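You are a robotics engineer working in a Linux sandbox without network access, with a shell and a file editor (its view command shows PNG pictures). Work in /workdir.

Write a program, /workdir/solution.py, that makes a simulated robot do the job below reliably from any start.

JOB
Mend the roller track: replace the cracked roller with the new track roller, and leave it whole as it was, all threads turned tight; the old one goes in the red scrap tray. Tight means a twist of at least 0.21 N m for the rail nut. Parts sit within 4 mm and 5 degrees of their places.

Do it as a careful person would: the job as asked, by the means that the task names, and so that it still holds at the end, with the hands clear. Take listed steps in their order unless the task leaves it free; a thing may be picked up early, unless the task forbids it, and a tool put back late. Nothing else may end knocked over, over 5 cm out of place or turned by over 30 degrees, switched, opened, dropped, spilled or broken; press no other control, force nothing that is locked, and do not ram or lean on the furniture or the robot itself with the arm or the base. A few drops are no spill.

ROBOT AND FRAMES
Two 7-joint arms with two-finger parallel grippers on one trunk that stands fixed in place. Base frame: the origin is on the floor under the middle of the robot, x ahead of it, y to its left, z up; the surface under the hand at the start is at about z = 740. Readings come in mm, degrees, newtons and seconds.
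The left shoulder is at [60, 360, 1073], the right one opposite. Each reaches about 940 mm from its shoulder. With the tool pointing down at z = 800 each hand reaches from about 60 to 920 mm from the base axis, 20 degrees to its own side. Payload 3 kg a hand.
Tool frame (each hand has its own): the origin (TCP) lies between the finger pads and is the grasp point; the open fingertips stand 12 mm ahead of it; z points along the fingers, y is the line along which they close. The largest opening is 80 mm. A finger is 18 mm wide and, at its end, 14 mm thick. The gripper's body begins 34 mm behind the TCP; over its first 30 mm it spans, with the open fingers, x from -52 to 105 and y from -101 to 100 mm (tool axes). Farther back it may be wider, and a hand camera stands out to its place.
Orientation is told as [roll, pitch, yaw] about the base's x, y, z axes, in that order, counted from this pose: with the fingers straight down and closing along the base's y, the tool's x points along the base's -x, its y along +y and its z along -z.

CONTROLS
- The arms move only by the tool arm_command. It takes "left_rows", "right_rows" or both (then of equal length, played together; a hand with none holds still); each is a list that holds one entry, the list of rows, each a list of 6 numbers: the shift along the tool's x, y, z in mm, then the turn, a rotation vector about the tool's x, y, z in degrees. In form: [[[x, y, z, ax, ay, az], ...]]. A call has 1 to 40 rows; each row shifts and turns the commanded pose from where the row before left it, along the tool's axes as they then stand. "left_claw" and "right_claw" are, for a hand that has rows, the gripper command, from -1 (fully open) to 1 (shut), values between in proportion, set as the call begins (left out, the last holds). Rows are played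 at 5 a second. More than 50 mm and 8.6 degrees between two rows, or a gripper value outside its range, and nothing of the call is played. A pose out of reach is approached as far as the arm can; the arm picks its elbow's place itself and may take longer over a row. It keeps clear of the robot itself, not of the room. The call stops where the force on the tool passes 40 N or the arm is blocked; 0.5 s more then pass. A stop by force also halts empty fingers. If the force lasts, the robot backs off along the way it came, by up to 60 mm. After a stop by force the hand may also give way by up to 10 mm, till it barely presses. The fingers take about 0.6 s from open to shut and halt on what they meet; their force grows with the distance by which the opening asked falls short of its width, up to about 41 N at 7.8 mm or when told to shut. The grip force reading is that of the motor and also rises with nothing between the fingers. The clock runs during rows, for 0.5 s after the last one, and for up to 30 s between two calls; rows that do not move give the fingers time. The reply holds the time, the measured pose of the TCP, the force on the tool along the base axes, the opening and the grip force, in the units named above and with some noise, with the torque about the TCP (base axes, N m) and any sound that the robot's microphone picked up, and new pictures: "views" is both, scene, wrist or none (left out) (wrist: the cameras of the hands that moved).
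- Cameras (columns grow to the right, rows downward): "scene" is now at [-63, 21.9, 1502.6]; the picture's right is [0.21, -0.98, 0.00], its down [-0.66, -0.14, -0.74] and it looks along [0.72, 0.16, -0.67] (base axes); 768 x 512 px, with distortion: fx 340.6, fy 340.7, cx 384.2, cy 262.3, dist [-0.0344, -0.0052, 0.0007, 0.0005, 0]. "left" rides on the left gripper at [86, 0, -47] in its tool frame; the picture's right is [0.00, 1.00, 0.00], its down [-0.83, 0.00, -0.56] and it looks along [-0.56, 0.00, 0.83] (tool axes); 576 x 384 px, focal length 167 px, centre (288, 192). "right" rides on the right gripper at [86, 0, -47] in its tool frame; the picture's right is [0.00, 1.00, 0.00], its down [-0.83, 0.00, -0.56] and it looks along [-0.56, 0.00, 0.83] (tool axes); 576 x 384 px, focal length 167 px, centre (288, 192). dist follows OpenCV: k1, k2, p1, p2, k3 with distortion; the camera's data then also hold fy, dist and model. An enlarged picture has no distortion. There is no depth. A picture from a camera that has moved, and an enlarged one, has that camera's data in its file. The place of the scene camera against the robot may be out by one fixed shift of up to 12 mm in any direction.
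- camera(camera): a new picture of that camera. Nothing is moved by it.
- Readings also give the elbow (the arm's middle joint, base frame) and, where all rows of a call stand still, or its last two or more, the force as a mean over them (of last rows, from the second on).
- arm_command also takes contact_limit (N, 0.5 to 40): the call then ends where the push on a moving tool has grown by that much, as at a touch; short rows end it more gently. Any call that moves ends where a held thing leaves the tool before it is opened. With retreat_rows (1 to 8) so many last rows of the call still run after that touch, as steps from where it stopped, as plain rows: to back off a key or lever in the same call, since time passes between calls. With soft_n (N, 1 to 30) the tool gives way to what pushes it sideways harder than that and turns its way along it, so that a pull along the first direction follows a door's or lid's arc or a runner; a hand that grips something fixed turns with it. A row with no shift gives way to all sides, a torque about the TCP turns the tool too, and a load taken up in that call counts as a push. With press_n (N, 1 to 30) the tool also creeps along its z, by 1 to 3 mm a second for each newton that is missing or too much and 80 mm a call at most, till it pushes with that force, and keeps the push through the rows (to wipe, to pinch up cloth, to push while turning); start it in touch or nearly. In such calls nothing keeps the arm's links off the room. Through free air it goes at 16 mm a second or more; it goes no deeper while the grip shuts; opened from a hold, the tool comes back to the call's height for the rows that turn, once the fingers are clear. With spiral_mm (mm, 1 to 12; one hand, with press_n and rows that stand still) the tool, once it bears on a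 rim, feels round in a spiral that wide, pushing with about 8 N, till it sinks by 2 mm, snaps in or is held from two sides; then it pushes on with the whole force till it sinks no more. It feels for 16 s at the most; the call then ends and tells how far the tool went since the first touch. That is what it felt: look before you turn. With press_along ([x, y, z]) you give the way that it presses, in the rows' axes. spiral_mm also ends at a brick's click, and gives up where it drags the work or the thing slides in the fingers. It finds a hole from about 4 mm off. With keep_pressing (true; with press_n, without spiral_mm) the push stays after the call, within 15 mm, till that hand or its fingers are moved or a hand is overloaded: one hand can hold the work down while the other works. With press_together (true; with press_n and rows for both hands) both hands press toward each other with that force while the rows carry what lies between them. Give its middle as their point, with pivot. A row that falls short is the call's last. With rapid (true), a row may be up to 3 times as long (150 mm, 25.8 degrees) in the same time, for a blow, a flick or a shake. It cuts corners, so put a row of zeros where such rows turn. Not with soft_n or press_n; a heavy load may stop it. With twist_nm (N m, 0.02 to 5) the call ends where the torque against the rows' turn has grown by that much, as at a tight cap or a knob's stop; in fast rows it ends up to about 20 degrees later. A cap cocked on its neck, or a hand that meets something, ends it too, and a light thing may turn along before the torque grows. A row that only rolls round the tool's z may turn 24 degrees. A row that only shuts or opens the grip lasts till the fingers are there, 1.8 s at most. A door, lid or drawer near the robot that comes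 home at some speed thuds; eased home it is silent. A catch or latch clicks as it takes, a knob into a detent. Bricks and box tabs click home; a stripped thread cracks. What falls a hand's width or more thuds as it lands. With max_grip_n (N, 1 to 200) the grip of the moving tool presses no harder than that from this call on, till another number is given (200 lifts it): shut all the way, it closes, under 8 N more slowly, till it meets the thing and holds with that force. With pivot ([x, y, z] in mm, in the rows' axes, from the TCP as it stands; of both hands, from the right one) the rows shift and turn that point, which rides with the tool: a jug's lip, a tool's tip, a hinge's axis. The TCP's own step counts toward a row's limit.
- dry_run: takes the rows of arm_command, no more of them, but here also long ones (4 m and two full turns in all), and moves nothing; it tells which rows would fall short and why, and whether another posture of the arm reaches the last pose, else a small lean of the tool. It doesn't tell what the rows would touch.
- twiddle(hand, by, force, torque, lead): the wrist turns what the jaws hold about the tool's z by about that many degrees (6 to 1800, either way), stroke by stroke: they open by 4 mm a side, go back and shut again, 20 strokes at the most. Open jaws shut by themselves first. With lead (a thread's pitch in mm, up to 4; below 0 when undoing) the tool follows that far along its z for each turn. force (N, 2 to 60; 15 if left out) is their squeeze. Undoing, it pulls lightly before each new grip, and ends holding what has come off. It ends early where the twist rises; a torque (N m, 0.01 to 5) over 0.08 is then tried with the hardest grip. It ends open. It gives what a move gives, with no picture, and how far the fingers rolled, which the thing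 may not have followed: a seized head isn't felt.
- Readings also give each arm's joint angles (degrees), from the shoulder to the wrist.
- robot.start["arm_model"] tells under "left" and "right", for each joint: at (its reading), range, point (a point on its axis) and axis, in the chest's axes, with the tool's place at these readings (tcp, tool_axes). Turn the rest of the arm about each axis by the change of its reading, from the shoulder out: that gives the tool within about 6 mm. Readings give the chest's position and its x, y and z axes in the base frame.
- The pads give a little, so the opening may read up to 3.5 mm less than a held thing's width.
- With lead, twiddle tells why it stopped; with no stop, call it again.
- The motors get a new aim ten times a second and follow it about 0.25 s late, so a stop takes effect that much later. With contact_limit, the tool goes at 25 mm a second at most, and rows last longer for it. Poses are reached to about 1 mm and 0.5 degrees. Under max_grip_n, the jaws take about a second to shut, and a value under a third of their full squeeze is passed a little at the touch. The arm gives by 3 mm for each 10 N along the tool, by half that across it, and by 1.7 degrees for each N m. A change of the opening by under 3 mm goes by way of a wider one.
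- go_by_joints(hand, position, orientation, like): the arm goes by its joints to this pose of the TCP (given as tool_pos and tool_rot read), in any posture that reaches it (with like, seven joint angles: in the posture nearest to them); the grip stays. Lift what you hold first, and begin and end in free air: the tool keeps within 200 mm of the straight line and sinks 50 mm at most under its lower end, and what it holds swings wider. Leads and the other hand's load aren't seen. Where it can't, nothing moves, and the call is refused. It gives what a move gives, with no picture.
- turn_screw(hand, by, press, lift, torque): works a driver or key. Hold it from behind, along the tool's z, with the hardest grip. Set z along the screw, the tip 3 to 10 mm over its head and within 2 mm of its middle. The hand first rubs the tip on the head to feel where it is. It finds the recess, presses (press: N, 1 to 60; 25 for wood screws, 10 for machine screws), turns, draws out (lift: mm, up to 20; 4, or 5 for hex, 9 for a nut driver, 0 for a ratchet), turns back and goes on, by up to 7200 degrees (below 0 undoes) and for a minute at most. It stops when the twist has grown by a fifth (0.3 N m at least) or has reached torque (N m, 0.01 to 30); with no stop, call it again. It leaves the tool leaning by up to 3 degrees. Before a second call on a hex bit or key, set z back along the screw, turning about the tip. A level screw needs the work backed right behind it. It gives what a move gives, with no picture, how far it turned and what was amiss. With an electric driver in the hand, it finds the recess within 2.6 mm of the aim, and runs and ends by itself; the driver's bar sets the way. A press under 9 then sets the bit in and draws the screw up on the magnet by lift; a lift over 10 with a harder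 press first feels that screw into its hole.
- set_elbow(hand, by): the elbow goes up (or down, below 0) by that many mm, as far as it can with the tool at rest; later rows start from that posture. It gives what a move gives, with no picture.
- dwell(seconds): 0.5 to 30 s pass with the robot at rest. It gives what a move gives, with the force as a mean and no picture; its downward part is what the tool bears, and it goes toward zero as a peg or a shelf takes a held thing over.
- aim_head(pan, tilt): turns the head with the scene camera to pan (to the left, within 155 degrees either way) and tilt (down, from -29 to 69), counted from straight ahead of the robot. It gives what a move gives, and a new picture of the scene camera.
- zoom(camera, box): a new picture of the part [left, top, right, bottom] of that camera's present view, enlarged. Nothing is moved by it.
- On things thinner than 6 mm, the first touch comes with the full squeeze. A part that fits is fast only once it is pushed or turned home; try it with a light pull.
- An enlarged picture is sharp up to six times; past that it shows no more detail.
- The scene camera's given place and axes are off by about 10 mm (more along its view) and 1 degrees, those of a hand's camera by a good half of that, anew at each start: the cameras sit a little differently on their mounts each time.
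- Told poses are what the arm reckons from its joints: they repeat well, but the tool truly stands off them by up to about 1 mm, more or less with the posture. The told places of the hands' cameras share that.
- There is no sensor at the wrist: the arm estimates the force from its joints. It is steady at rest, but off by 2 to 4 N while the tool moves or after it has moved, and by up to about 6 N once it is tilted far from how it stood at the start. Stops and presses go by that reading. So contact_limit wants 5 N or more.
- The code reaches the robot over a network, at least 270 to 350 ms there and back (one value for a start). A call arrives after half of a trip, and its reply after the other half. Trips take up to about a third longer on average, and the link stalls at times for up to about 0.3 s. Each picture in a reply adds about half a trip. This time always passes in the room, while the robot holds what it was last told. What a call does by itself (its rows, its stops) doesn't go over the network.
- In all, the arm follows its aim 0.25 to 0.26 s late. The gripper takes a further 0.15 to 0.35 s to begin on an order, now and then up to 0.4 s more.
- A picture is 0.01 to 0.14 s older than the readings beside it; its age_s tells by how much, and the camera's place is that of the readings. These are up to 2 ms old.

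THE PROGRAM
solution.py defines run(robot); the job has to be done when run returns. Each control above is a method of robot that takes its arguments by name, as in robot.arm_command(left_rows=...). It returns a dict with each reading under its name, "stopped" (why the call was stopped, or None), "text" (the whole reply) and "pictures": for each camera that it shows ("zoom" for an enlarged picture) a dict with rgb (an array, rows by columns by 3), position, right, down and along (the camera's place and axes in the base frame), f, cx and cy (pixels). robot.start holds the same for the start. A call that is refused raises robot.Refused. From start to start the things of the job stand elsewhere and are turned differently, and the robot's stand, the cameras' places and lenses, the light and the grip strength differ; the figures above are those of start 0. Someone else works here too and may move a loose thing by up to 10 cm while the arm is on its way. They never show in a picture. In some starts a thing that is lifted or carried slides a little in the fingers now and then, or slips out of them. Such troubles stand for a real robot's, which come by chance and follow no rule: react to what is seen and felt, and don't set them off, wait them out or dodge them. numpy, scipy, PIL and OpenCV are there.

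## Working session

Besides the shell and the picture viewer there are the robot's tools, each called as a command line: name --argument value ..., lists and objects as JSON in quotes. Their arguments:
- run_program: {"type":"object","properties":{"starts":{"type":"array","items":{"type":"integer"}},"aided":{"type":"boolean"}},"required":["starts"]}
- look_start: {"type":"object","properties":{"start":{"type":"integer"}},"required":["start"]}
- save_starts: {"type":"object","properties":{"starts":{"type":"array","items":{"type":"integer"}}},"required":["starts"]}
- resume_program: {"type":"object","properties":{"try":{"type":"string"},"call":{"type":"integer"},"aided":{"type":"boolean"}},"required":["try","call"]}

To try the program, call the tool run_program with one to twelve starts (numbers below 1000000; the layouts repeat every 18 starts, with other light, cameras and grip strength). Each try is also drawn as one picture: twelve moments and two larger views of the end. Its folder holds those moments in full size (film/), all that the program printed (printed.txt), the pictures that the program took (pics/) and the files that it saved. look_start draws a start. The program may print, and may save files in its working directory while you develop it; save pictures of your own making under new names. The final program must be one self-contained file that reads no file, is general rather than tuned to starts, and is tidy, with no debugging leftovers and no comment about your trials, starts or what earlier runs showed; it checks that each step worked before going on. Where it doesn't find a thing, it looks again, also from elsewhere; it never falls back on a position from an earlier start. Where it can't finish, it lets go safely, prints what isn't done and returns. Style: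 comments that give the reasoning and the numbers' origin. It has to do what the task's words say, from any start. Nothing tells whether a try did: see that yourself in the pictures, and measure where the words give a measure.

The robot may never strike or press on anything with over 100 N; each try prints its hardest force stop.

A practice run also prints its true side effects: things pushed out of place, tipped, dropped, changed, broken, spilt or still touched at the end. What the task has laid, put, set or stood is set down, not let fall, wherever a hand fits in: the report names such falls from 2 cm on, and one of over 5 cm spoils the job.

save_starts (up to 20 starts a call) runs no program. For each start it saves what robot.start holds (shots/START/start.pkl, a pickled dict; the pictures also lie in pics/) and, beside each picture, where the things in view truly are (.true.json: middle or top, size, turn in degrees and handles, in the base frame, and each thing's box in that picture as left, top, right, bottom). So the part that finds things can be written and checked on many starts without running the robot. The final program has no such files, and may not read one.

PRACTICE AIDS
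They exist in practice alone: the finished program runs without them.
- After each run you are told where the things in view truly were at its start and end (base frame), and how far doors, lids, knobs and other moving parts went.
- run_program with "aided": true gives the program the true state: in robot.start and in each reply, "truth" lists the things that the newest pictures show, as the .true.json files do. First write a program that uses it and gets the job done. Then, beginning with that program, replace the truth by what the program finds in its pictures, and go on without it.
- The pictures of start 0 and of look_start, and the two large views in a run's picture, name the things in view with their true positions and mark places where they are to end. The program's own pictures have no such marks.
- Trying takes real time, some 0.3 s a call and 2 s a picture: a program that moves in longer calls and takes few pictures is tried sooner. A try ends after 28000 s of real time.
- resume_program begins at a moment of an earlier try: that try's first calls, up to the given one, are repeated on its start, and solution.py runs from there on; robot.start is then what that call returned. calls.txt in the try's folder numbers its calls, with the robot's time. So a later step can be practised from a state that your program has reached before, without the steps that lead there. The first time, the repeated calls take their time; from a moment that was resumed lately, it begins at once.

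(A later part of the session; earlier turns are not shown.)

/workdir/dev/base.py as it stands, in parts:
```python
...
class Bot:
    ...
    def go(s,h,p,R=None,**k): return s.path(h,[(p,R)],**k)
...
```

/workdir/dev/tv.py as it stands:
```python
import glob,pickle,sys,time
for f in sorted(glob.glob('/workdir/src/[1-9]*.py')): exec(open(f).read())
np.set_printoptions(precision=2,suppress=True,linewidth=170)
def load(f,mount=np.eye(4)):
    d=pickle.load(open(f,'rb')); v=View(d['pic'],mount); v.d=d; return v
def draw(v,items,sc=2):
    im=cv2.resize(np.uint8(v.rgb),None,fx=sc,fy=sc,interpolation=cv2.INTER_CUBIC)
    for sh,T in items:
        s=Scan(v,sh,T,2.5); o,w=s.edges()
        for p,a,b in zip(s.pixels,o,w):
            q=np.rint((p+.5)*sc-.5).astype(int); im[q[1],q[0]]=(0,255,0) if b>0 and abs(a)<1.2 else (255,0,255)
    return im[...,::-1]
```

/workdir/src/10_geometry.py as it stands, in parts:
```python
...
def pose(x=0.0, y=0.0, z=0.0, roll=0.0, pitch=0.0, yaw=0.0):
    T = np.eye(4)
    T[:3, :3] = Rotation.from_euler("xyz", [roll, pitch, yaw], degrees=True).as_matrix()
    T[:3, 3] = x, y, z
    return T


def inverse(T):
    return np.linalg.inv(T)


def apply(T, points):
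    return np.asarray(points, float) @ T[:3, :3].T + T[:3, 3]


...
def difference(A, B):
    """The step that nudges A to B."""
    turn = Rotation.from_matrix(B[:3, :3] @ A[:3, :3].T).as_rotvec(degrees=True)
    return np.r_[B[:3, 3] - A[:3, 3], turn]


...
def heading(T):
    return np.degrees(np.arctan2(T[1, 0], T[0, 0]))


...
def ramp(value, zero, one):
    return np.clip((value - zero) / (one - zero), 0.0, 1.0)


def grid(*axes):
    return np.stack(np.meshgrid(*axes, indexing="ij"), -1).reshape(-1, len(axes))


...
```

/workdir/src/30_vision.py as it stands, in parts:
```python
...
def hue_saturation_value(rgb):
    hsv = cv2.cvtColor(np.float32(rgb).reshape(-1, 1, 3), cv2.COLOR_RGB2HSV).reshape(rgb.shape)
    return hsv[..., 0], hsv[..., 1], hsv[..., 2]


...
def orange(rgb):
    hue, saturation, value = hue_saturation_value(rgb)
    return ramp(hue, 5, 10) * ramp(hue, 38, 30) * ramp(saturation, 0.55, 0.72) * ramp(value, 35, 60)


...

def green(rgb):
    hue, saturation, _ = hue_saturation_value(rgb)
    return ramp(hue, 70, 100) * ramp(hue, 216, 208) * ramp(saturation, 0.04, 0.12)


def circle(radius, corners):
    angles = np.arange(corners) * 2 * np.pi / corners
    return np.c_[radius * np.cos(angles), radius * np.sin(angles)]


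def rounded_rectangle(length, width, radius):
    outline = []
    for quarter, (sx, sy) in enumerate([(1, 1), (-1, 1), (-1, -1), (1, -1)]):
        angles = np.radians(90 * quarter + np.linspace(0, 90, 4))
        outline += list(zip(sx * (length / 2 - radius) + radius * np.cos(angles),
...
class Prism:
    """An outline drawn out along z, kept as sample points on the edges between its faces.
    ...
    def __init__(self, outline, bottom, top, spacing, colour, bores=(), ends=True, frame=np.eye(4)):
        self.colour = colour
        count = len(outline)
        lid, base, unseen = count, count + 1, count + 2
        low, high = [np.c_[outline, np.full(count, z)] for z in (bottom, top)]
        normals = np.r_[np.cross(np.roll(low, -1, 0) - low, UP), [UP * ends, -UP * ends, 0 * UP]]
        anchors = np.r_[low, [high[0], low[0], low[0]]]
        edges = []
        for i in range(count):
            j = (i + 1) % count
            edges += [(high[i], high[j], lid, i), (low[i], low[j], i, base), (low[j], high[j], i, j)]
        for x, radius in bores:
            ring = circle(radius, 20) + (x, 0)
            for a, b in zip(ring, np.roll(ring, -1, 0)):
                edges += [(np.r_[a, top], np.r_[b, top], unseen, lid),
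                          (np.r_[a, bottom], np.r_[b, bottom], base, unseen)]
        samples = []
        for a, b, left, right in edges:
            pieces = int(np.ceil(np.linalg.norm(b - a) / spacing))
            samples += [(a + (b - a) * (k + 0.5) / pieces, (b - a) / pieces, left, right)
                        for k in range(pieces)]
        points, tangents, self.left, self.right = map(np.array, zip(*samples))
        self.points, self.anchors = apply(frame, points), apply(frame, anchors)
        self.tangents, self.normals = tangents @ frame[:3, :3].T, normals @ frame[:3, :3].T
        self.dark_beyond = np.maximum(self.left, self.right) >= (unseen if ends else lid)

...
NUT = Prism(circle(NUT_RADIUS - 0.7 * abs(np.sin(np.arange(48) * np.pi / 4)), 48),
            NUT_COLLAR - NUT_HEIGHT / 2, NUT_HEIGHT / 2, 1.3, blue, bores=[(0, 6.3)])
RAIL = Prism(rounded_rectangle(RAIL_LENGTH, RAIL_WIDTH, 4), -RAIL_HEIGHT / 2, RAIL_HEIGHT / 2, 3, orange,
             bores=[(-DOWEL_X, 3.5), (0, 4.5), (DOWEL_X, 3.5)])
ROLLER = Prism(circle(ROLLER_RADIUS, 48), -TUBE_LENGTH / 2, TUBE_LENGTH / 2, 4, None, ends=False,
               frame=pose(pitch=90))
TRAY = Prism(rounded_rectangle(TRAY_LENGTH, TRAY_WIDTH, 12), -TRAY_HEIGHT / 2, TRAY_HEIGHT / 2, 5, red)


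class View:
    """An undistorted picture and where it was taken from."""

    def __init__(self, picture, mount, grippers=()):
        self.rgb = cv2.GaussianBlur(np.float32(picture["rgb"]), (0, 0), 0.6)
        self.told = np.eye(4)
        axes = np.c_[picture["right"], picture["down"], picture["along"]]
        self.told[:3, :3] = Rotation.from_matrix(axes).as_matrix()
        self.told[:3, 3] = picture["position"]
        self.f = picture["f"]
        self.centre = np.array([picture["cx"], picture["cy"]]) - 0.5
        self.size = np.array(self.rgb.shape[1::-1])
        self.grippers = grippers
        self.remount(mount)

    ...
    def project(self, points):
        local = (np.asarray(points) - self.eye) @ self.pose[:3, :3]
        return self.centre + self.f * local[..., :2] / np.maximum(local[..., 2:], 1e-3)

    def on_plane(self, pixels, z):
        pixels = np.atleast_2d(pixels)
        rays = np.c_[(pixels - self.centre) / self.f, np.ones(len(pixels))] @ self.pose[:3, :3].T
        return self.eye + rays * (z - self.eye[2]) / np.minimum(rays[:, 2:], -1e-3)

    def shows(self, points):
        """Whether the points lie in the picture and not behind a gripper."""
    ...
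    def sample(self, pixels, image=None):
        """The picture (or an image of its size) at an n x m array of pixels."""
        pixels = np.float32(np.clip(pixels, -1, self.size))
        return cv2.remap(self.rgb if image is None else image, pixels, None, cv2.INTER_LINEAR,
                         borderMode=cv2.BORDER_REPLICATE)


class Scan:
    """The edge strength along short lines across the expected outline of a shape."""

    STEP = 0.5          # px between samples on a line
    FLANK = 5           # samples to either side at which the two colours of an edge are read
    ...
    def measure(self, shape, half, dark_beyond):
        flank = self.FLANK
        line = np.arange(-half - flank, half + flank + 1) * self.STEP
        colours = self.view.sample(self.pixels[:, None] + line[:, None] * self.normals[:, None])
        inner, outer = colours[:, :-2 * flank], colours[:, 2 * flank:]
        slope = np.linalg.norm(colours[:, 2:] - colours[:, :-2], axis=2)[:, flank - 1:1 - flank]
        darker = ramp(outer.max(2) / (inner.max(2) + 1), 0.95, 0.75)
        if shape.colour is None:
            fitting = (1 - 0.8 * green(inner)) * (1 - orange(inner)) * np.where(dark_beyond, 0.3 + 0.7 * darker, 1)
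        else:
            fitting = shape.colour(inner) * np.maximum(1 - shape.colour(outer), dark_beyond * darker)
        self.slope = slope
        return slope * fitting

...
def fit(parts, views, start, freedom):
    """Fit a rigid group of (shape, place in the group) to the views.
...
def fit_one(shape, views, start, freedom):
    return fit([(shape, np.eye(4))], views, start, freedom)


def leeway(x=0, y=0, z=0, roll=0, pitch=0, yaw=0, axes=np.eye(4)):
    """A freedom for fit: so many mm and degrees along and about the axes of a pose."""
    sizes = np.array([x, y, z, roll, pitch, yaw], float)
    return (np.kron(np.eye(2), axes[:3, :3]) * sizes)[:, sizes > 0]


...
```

```bash
cd /workdir && cat > src/00_head.py <<'EOF'
"""Mend the roller track: nuts off, rails off, cracked roller to the tray, new roller in, rails
on, nuts on and tight.

The track is bolted down, so it serves as the gauge against which the cameras are corrected.
The left hand does the work on the track. The tray is beyond its reach, so it lays the cracked
roller on the table for the right hand. Every part is looked at just before it is gripped, in
the fingers before it is fitted, and again once it has been let go.
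"""

EOF
cat > src/20_sizes.py <<'EOF'
# --------------------------------------------------------------------------------------------
# Sizes of the parts (mm), as measured on them. A part's frame lies at its middle with z up and
# x along its length; the track's frame lies on the table under its middle, x along the rails.
# --------------------------------------------------------------------------------------------

TABLE_Z = 740.0
NUT_RADIUS, NUT_HEIGHT, NUT_COLLAR = 15.0, 18.0, 6.0
RAIL_LENGTH, RAIL_WIDTH, RAIL_HEIGHT = 296.0, 22.0, 40.0
ROLLER_RADIUS, TUBE_LENGTH, AXLE_LENGTH = 25.0, 194.0, 233.0
TRAY_LENGTH, TRAY_WIDTH, TRAY_HEIGHT, TRAY_FLOOR = 290.0, 120.0, 40.0, 5.0
REST_HEIGHT = 18.0
FRAME_LENGTH, FRAME_WIDTH, FRAME_HEIGHT = 330.0, 252.0, 50.0
FEET_WIDTH, FEET_HEIGHT = 300.0, 10.0
ROLLER_X, ROLLER_Z = (-112.5, -37.5, 37.5, 112.5), 45.0
DOWEL_X, DOWEL_TOP = 75.0, 62.0
STUD_Y, SHANK_TOP, STUD_TOP = 115.0, 90.0, 106.0
THREAD_PITCH, THREAD_LENGTH = 1.25, 7.8         # M8; the nut's way from the stud's tip to the rail


EOF
python3 - <<'EOF'
import re
p='/workdir/src/30_vision.py'; s=open(p).read()
s=s.replace('''def green(rgb):
    hue, saturation, _ = hue_saturation_value(rgb)
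    return ramp(hue, 70, 100) * ramp(hue, 216, 208) * ramp(saturation, 0.04, 0.12)
''','''def green(rgb):
    hue, saturation, _ = hue_saturation_value(rgb)
    return ramp(hue, 70, 100) * ramp(hue, 216, 208) * ramp(saturation, 0.04, 0.12)


def brown(rgb):
    hue, saturation, _ = hue_saturation_value(rgb)
    return ramp(hue, 10, 20) * ramp(hue, 75, 55) * ramp(saturation, 0.14, 0.22) * ramp(saturation, 0.72, 0.55)


def grey(rgb):
    _, saturation, value = hue_saturation_value(rgb)
    return ramp(saturation, 0.22, 0.14) * (1 - 0.7 * green(rgb)) * ramp(value, 25, 45)
''')
s=s.replace('''        self.colour = colour
        count''','''        self.colour, self.ends = colour, ends
        count''')
s=s.replace('''        self.dark_beyond = np''','''        self.half = abs(self.points).max(0)
        self.dark_beyond = np''')
s=s.replace('''ROLLER = Prism(circle(ROLLER_RADIUS, 48), -TUBE_LENGTH / 2, TUBE_LENGTH / 2, 4, None, ends=False,
               frame=pose(pitch=90))
''','''ROLLER, CRACKED_ROLLER = [Prism(circle(ROLLER_RADIUS, 48), -TUBE_LENGTH / 2, TUBE_LENGTH / 2, 4, colour,
                                ends=False, frame=pose(pitch=90)) for colour in (grey, brown)]
''')
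s=s.replace('''TRAY_HEIGHT / 2, 5, red)
''','''TRAY_HEIGHT / 2, 5, red)
TRACK = [(shape, pose(y=y, z=FRAME_HEIGHT + z)) for y in (STUD_Y, -STUD_Y)
         for shape, z in ((RAIL, RAIL_HEIGHT / 2), (NUT, RAIL_HEIGHT + NUT_HEIGHT / 2))]
''')
s=s.replace('''    def __init__(self, picture, mount, grippers=()):
        self.rgb = cv2.GaussianBlur(np.float32(picture["rgb"]), (0, 0), 0.6)''','''    def __init__(self, picture, mount, gains=1.0, grippers=()):
        self.rgb = cv2.GaussianBlur(np.float32(picture["rgb"] * gains), (0, 0), 0.6)''')
s=s.replace('''        if shape.colour is None:
            fitting = (1 - 0.8 * green(inner)) * (1 - orange(inner)) * np.where(dark_beyond, 0.3 + 0.7 * darker, 1)
        else:
            fitting = shape.colour(inner) * np.maximum(1 - shape.colour(outer), dark_beyond * darker)
''','''        if shape.ends:
            fitting = shape.colour(inner) * np.maximum(1 - shape.colour(outer), dark_beyond * darker)
        else:           # a roller's flank mirrors its surroundings, so its colour says little there
            fitting = (1 - 0.8 * green(inner)) * (1 - orange(inner))
            fitting *= np.where(dark_beyond, 0.3 + 0.7 * darker, 1)
''')
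s=s.replace('''                         borderMode=cv2.BORDER_REPLICATE)
''','''                         borderMode=cv2.BORDER_REPLICATE)

    def colours(self, shape, T):
        """The colours along the core of a shape at T, as far as it is in sight."""
        core = apply(T, shape.half * grid(np.linspace(-0.7, 0.7, 15), (-0.5, 0, 0.5), [0.3]))
        return self.sample(self.project(core)[None])[0, self.shows(core)]
''')
open(p,'w').write(s)
EOF
cat > src/40_search.py <<'EOF'
def guesses(view, shape, lie, near, radius, count):
    """The poses within radius of near at which the shape best covers a patch of its colour.

    lie is the shape's pose but for its place and heading."""
    step = 6.0
    everywhere = grid(np.arange(view.size[1]), np.arange(view.size[0]))[:, ::-1]
    in_sight = view.shows(view.on_plane(everywhere, lie[2, 3])).reshape(view.size[::-1])
    patch = np.float32(np.where(in_sight, shape.colour(cv2.GaussianBlur(view.rgb, (0, 0), 1)), 0.3))
    span = np.arange(-radius, radius + 1, step)
    centres = grid(near[0] + span, near[1] + span, [lie[2, 3]]).reshape(len(span), -1, 3)
    centres = centres[view.sample(view.project(centres), patch) > 0.5][:30000]
    if not len(centres):
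        return []
    stations = shape.half[0] * np.linspace(-0.85, 0.85, 7)
    beyond = shape.half[0] + shape.half[2]
    yaws = np.arange(-90, 90, np.degrees(1.5 * step / shape.half[0]))
    scores = []
    for yaw in yaws:
        axes = (pose(yaw=yaw) @ lie)[:3, :3]
        across = np.cross(axes[:, 0], view.eye - centres)
        across /= np.linalg.norm(across, axis=1, keepdims=True)
        breadth = abs(across @ axes @ shape.anchors.T).max(1, keepdims=True)

        def cover(along, aside):
            points = np.stack([centres + a * axes[:, 0] + b * across for a in along for b in aside], 1)
            return view.sample(view.project(points), patch).mean(1)

        scores.append(cover(stations, (-0.6 * breadth, 0.6 * breadth))
                      - 0.7 * cover(stations[::2], (-breadth - step, breadth + step))
                      - 0.3 * cover((-beyond, beyond), [0]))
    best, found = np.max(scores, 0), []
    while len(found) < count and best.max() > 0.25:
        i = best.argmax()
        found.append(pose(*centres[i, :2], yaw=yaws[np.argmax([score[i] for score in scores])]) @ lie)
        best[(abs(apply(inverse(found[-1]), centres)) < shape.half + step).all(1)] = 0
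    return found


def match(shape, views, start, freedom):
    """As fit_one, but a fit counts only as far as the shape's colour fills it."""
    T, support = fit_one(shape, views, start, freedom)
    colours = np.concatenate([view.colours(shape, T) for view in views])
    return T, support * ramp(shape.colour(colours).mean(), 0.2, 0.5) if len(colours) > 8 else 0.0


def find_track(view, near, radius):
    """The pose of the whole track as this view shows it, and the support for it."""
    rail_places = [place for shape, place in TRACK if shape is RAIL]
    rails = guesses(view, RAIL, pose(z=TABLE_Z + rail_places[0][2, 3]), near, radius, 3)
    # The leeway covers a camera that is not yet corrected: 20 mm and 1 degree.
    fits = [fit(TRACK, [view], rail @ inverse(place), leeway(12, 12, 12, 0.7, 0.7, 2))
            for rail in rails for place in rail_places]
    return max(fits, key=lambda found: found[1], default=(None, 0.0))


def roller_places(track):
    return [track @ pose(x=x, z=ROLLER_Z, yaw=-90) for x in ROLLER_X]


def roller_colours(view, track):
    """The colour of each of the track's rollers, scaled to a mean of 1."""
    colours = np.array([np.median(view.colours(ROLLER, place), 0) for place in roller_places(track)])
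    return colours / colours.mean(1, keepdims=True)


EOF
cat > dev/t5.py <<'EOF'
exec(open('/workdir/dev/tv.py').read())
cal=pickle.load(open('dev/cal.pkl','rb'))
def und(f,M=np.eye(4),g=1.):
    d=pickle.load(open(f,'rb')); p=dict(d['pic']); K=np.array([[p['f'],0,p['cx']-.5],[0,p['fy'],p['cy']-.5],[0,0,1]]); K2=K.copy(); K2[1,1]=p['f']
    p['rgb']=cv2.undistort(p['rgb'],K,np.array(p['dist']),None,K2); v=View(p,M,g); v.d=d; return v
if __name__=='__main__':
  for d,(M,Ms,poses,T0) in cal.items():
    t0=time.time(); v=und(d+'/s0.pkl'); T,s=find_track(v,(650,100),450); t1=time.time()
    w=load(d+'/c2.pkl'); Tw,sw=find_track(w,T[:2,3],200)
    C=roller_colours(load(d+'/s1.pkl',Ms),T0); g=1/np.median(C,0)
    v=und(d+'/s0.pkl',Ms,g); tru=v.d['truth']; t=[t for t in tru if t['name']=='track roller' and t['centre'][2]<780][0]
    t2=time.time();G=guesses(v,ROLLER,pose(z=767),(600,250),550,8); R=[match(ROLLER,[v],x,leeway(8,5,2,yaw=3,axes=x)) for x in G]; t3=time.time()
    print(d[14:],difference(T0,T)[[0,1,2,5]],'%.2f'%s,difference(T0,Tw)[[0,1,2,5]],'%.2f'%sw,'%.1f %.1f'%(t1-t0,t3-t2),[(int(np.linalg.norm(x[:3,3]-t['centre'])),round(float(s),2)) for x,s in R])
    G=guesses(v,TRAY,pose(z=760),(600,-100),550,3); R=[match(TRAY,[v],x,leeway(8,5,2,yaw=3,axes=x)) for x in G]
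    print('     tray',[(difference(T0@pose(0,-370,20),x)[[0,1,2,5]],round(float(s),2)) for x,s in R])
EOF
python3 dev/t5.py
```

```text
0 [ 2.73 -5.28 35.52 -0.24] 0.75 [ 1.21 14.78  6.46 -0.26] 0.73 0.5 0.5 [(9, 0.53), (301, 0.93), (830, 0.39), (313, 0.7), (369, 0.87), (382, 0.47), (424, 0.86), (259, 0.55)]
     tray [(array([ 6.03, -2.2 , -4.32,  0.12]), 0.88), (array([-101.76,  -82.23,    1.1 ,   50.13]), 0.06), (array([161.  ,  -3.8 ,  -1.37,  -0.75]), 0.23)]
1 [34.94  3.84 11.5  -0.39] 0.75 [ 10.52 231.09   3.19  -0.04] 0.78 0.4 0.3 [(337, 0.92), (33, 0.92), (303, 0.84), (213, 0.47), (198, 0.63), (328, 0.85), (333, 0.42), (379, 0.58)]
     tray [(array([41.38, -1.98, -4.71,  0.2 ]), 0.89), (array([196.  ,  -4.51,  -1.12,  -2.33]), 0.25), (array([-109.67,  -47.41,   -0.29,   46.26]), 0.04)]
10 [ 16.66 -12.67  17.23  -0.67] 0.76 [  2.78 231.35   3.37  -0.17] 0.79 0.4 0.4 [(3, 0.98), (286, 0.92), (385, 0.45), (362, 0.59), (359, 0.86), (482, 0.49), (426, 0.88), (244, 0.48)]
     tray [(array([ 5.71, -1.47, -4.94, -0.09]), 0.86), (array([16.45, 66.88, -0.85, 51.76]), 0.06)]
12 [10.71 -2.05 -6.87  0.12] 0.76 [-4.7   4.46  2.47  0.2 ] 0.72 0.4 0.4 [(5, 0.95), (350, 0.93), (339, 0.88), (319, 0.88), (272, 0.37), (240, 0.53), (147, 0.66), (153, 0.53)]
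     tray [(array([ 6.91, -2.49, -5.  ,  0.06]), 0.86), (array([-105.09,  -81.01,    1.33,   48.27]), 0.05), (array([160.93,  -4.84,  -1.3 ,  -1.97]), 0.25)]
14 [-3.3  -2.77 -1.72  0.28] 0.67 [-0.84 -0.37 -7.85  0.54] 0.73 0.4 0.4 [(388, 0.94), (39, 0.6), (350, 0.89), (1013, 0.36), (110, 0.42), (194, 0.47), (164, 0.62), (195, 0.56)]
     tray [(array([ 5.55, -1.19, -4.12, -0.04]), 0.89), (array([-108.23,  -81.83,    0.96,   49.78]), 0.05), (array([158.02,  -3.32,  -1.4 ,  -1.59]), 0.26)]
15 [ 17.04 -11.11  18.53  -0.9 ] 0.73 [ -3.62 234.34  -0.72   0.26] 0.83 0.4 0.5 [(2, 0.97), (187, 0.91), (415, 0.42), (326, 0.86), (468, 0.66), (405, 0.85), (626, 0.45), (620, 0.37)]
     tray [(array([ 6.38, -1.48, -5.04,  0.15]), 0.82), (array([162.67,  -4.55,  -1.09,  -2.75]), 0.19), (array([-140.04,  -43.25,   -0.13,   46.26]), 0.05)]
2 [-19.81  18.32  21.13  -0.27] 0.69 [  2.47 225.59  -2.22  -0.55] 0.83 0.4 0.5 [(5, 0.99), (248, 0.59), (300, 0.8), (198, 0.53), (299, 0.93), (346, 0.87), (265, 0.61), (286, 0.49)]
     tray [(array([ 4.34, -1.3 , -3.73, -0.23]), 0.85), (array([-105.64,  -80.89,    0.91,   48.59]), 0.07), (array([155.74,  -3.96,  -1.48,  -1.29]), 0.28)]
4 [ 8.9  -0.89  3.55 -0.02] 0.73 [ -4.2  233.62   6.54   0.31] 0.81 0.4 0.6 [(236, 0.96), (2, 0.9), (198, 0.88), (249, 0.61), (243, 0.55), (406, 0.45), (232, 0.94), (289, 0.41)]
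     tray [(array([ 6.49, -1.78, -4.9 , -0.02]), 0.76), (array([-105.03,  -82.03,    1.01,   53.78]), 0.05), (array([  9.13, -77.29,   0.99,  47.64]), 0.05)]
5 [-8.53 -2.11 12.41 -0.08] 0.71 [  1.26 229.56   2.35   0.36] 0.84 0.4 0.3 [(207, 0.9), (816, 0.37), (197, 0.86), (296, 0.64), (2, 0.76), (462, 0.46), (244, 0.38), (237, 0.86)]
     tray [(array([ 4.55, -1.69, -4.02,  0.15]), 0.85), (array([159.8 ,  -4.65,  -1.37,  -2.22]), 0.26), (array([14.02, 64.82, -0.68, 53.31]), 0.07)]
7 [ 2.95  4.36  8.06 -0.19] 0.75 [  2.61 224.42  -5.35   0.42] 0.88 0.4 0.6 [(3, 0.98), (219, 0.58), (294, 0.95), (337, 0.77), (257, 0.66), (391, 0.91), (224, 0.52), (376, 0.47)]
     tray [(array([ 4.44, -1.43, -3.83, -0.05]), 0.74), (array([-102.05,  -78.93,    1.27,   53.94]), 0.06), (array([157.68,  -6.89,  -1.17,  -3.16]), 0.22)]
```

```bash
cd /workdir && cat > dev/t6.py <<'EOF'
__name__='x'
exec(open('/workdir/dev/t5.py').read())
ims=[]
for d in ['runs/013_start0','runs/013_start12']:
    M,Ms,poses,T0=cal[d]
    C=roller_colours(load(d+'/s1.pkl',Ms),T0); g=1/np.median(C,0)
    v=und(d+'/s0.pkl',Ms,g)
    G=guesses(v,ROLLER,pose(z=767),(600,250),550,8); R=[match(ROLLER,[v],x,leeway(8,5,2,yaw=3,axes=x)) for x in G]
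    print(G[0][:3,3],heading(G[0]),R[0][0][:3,3],heading(R[0][0]))
    a=draw(v,[(ROLLER,T) for T,s in R]+[(TRAY,T0@pose(0,-370,20))],3)[450:1000,500:1750]
    m=cv2.resize(np.uint8(255*grey(cv2.GaussianBlur(v.rgb,(0,0),1))),None,fx=3,fy=3)[450:1000,600:1300]
    ims.append(np.hstack([a,np.dstack([m]*3)]))
cv2.imwrite('dev/v.png',np.vstack(ims))
EOF
python3 dev/t6.py
```

```text
[572. 504. 767.] 74.79920086752537 [565.56 493.93 765.74] 69.19833721702084
[782. 516. 767.] -63.4194837310443 [778.73 523.54 767.22] -67.69571817781166
```

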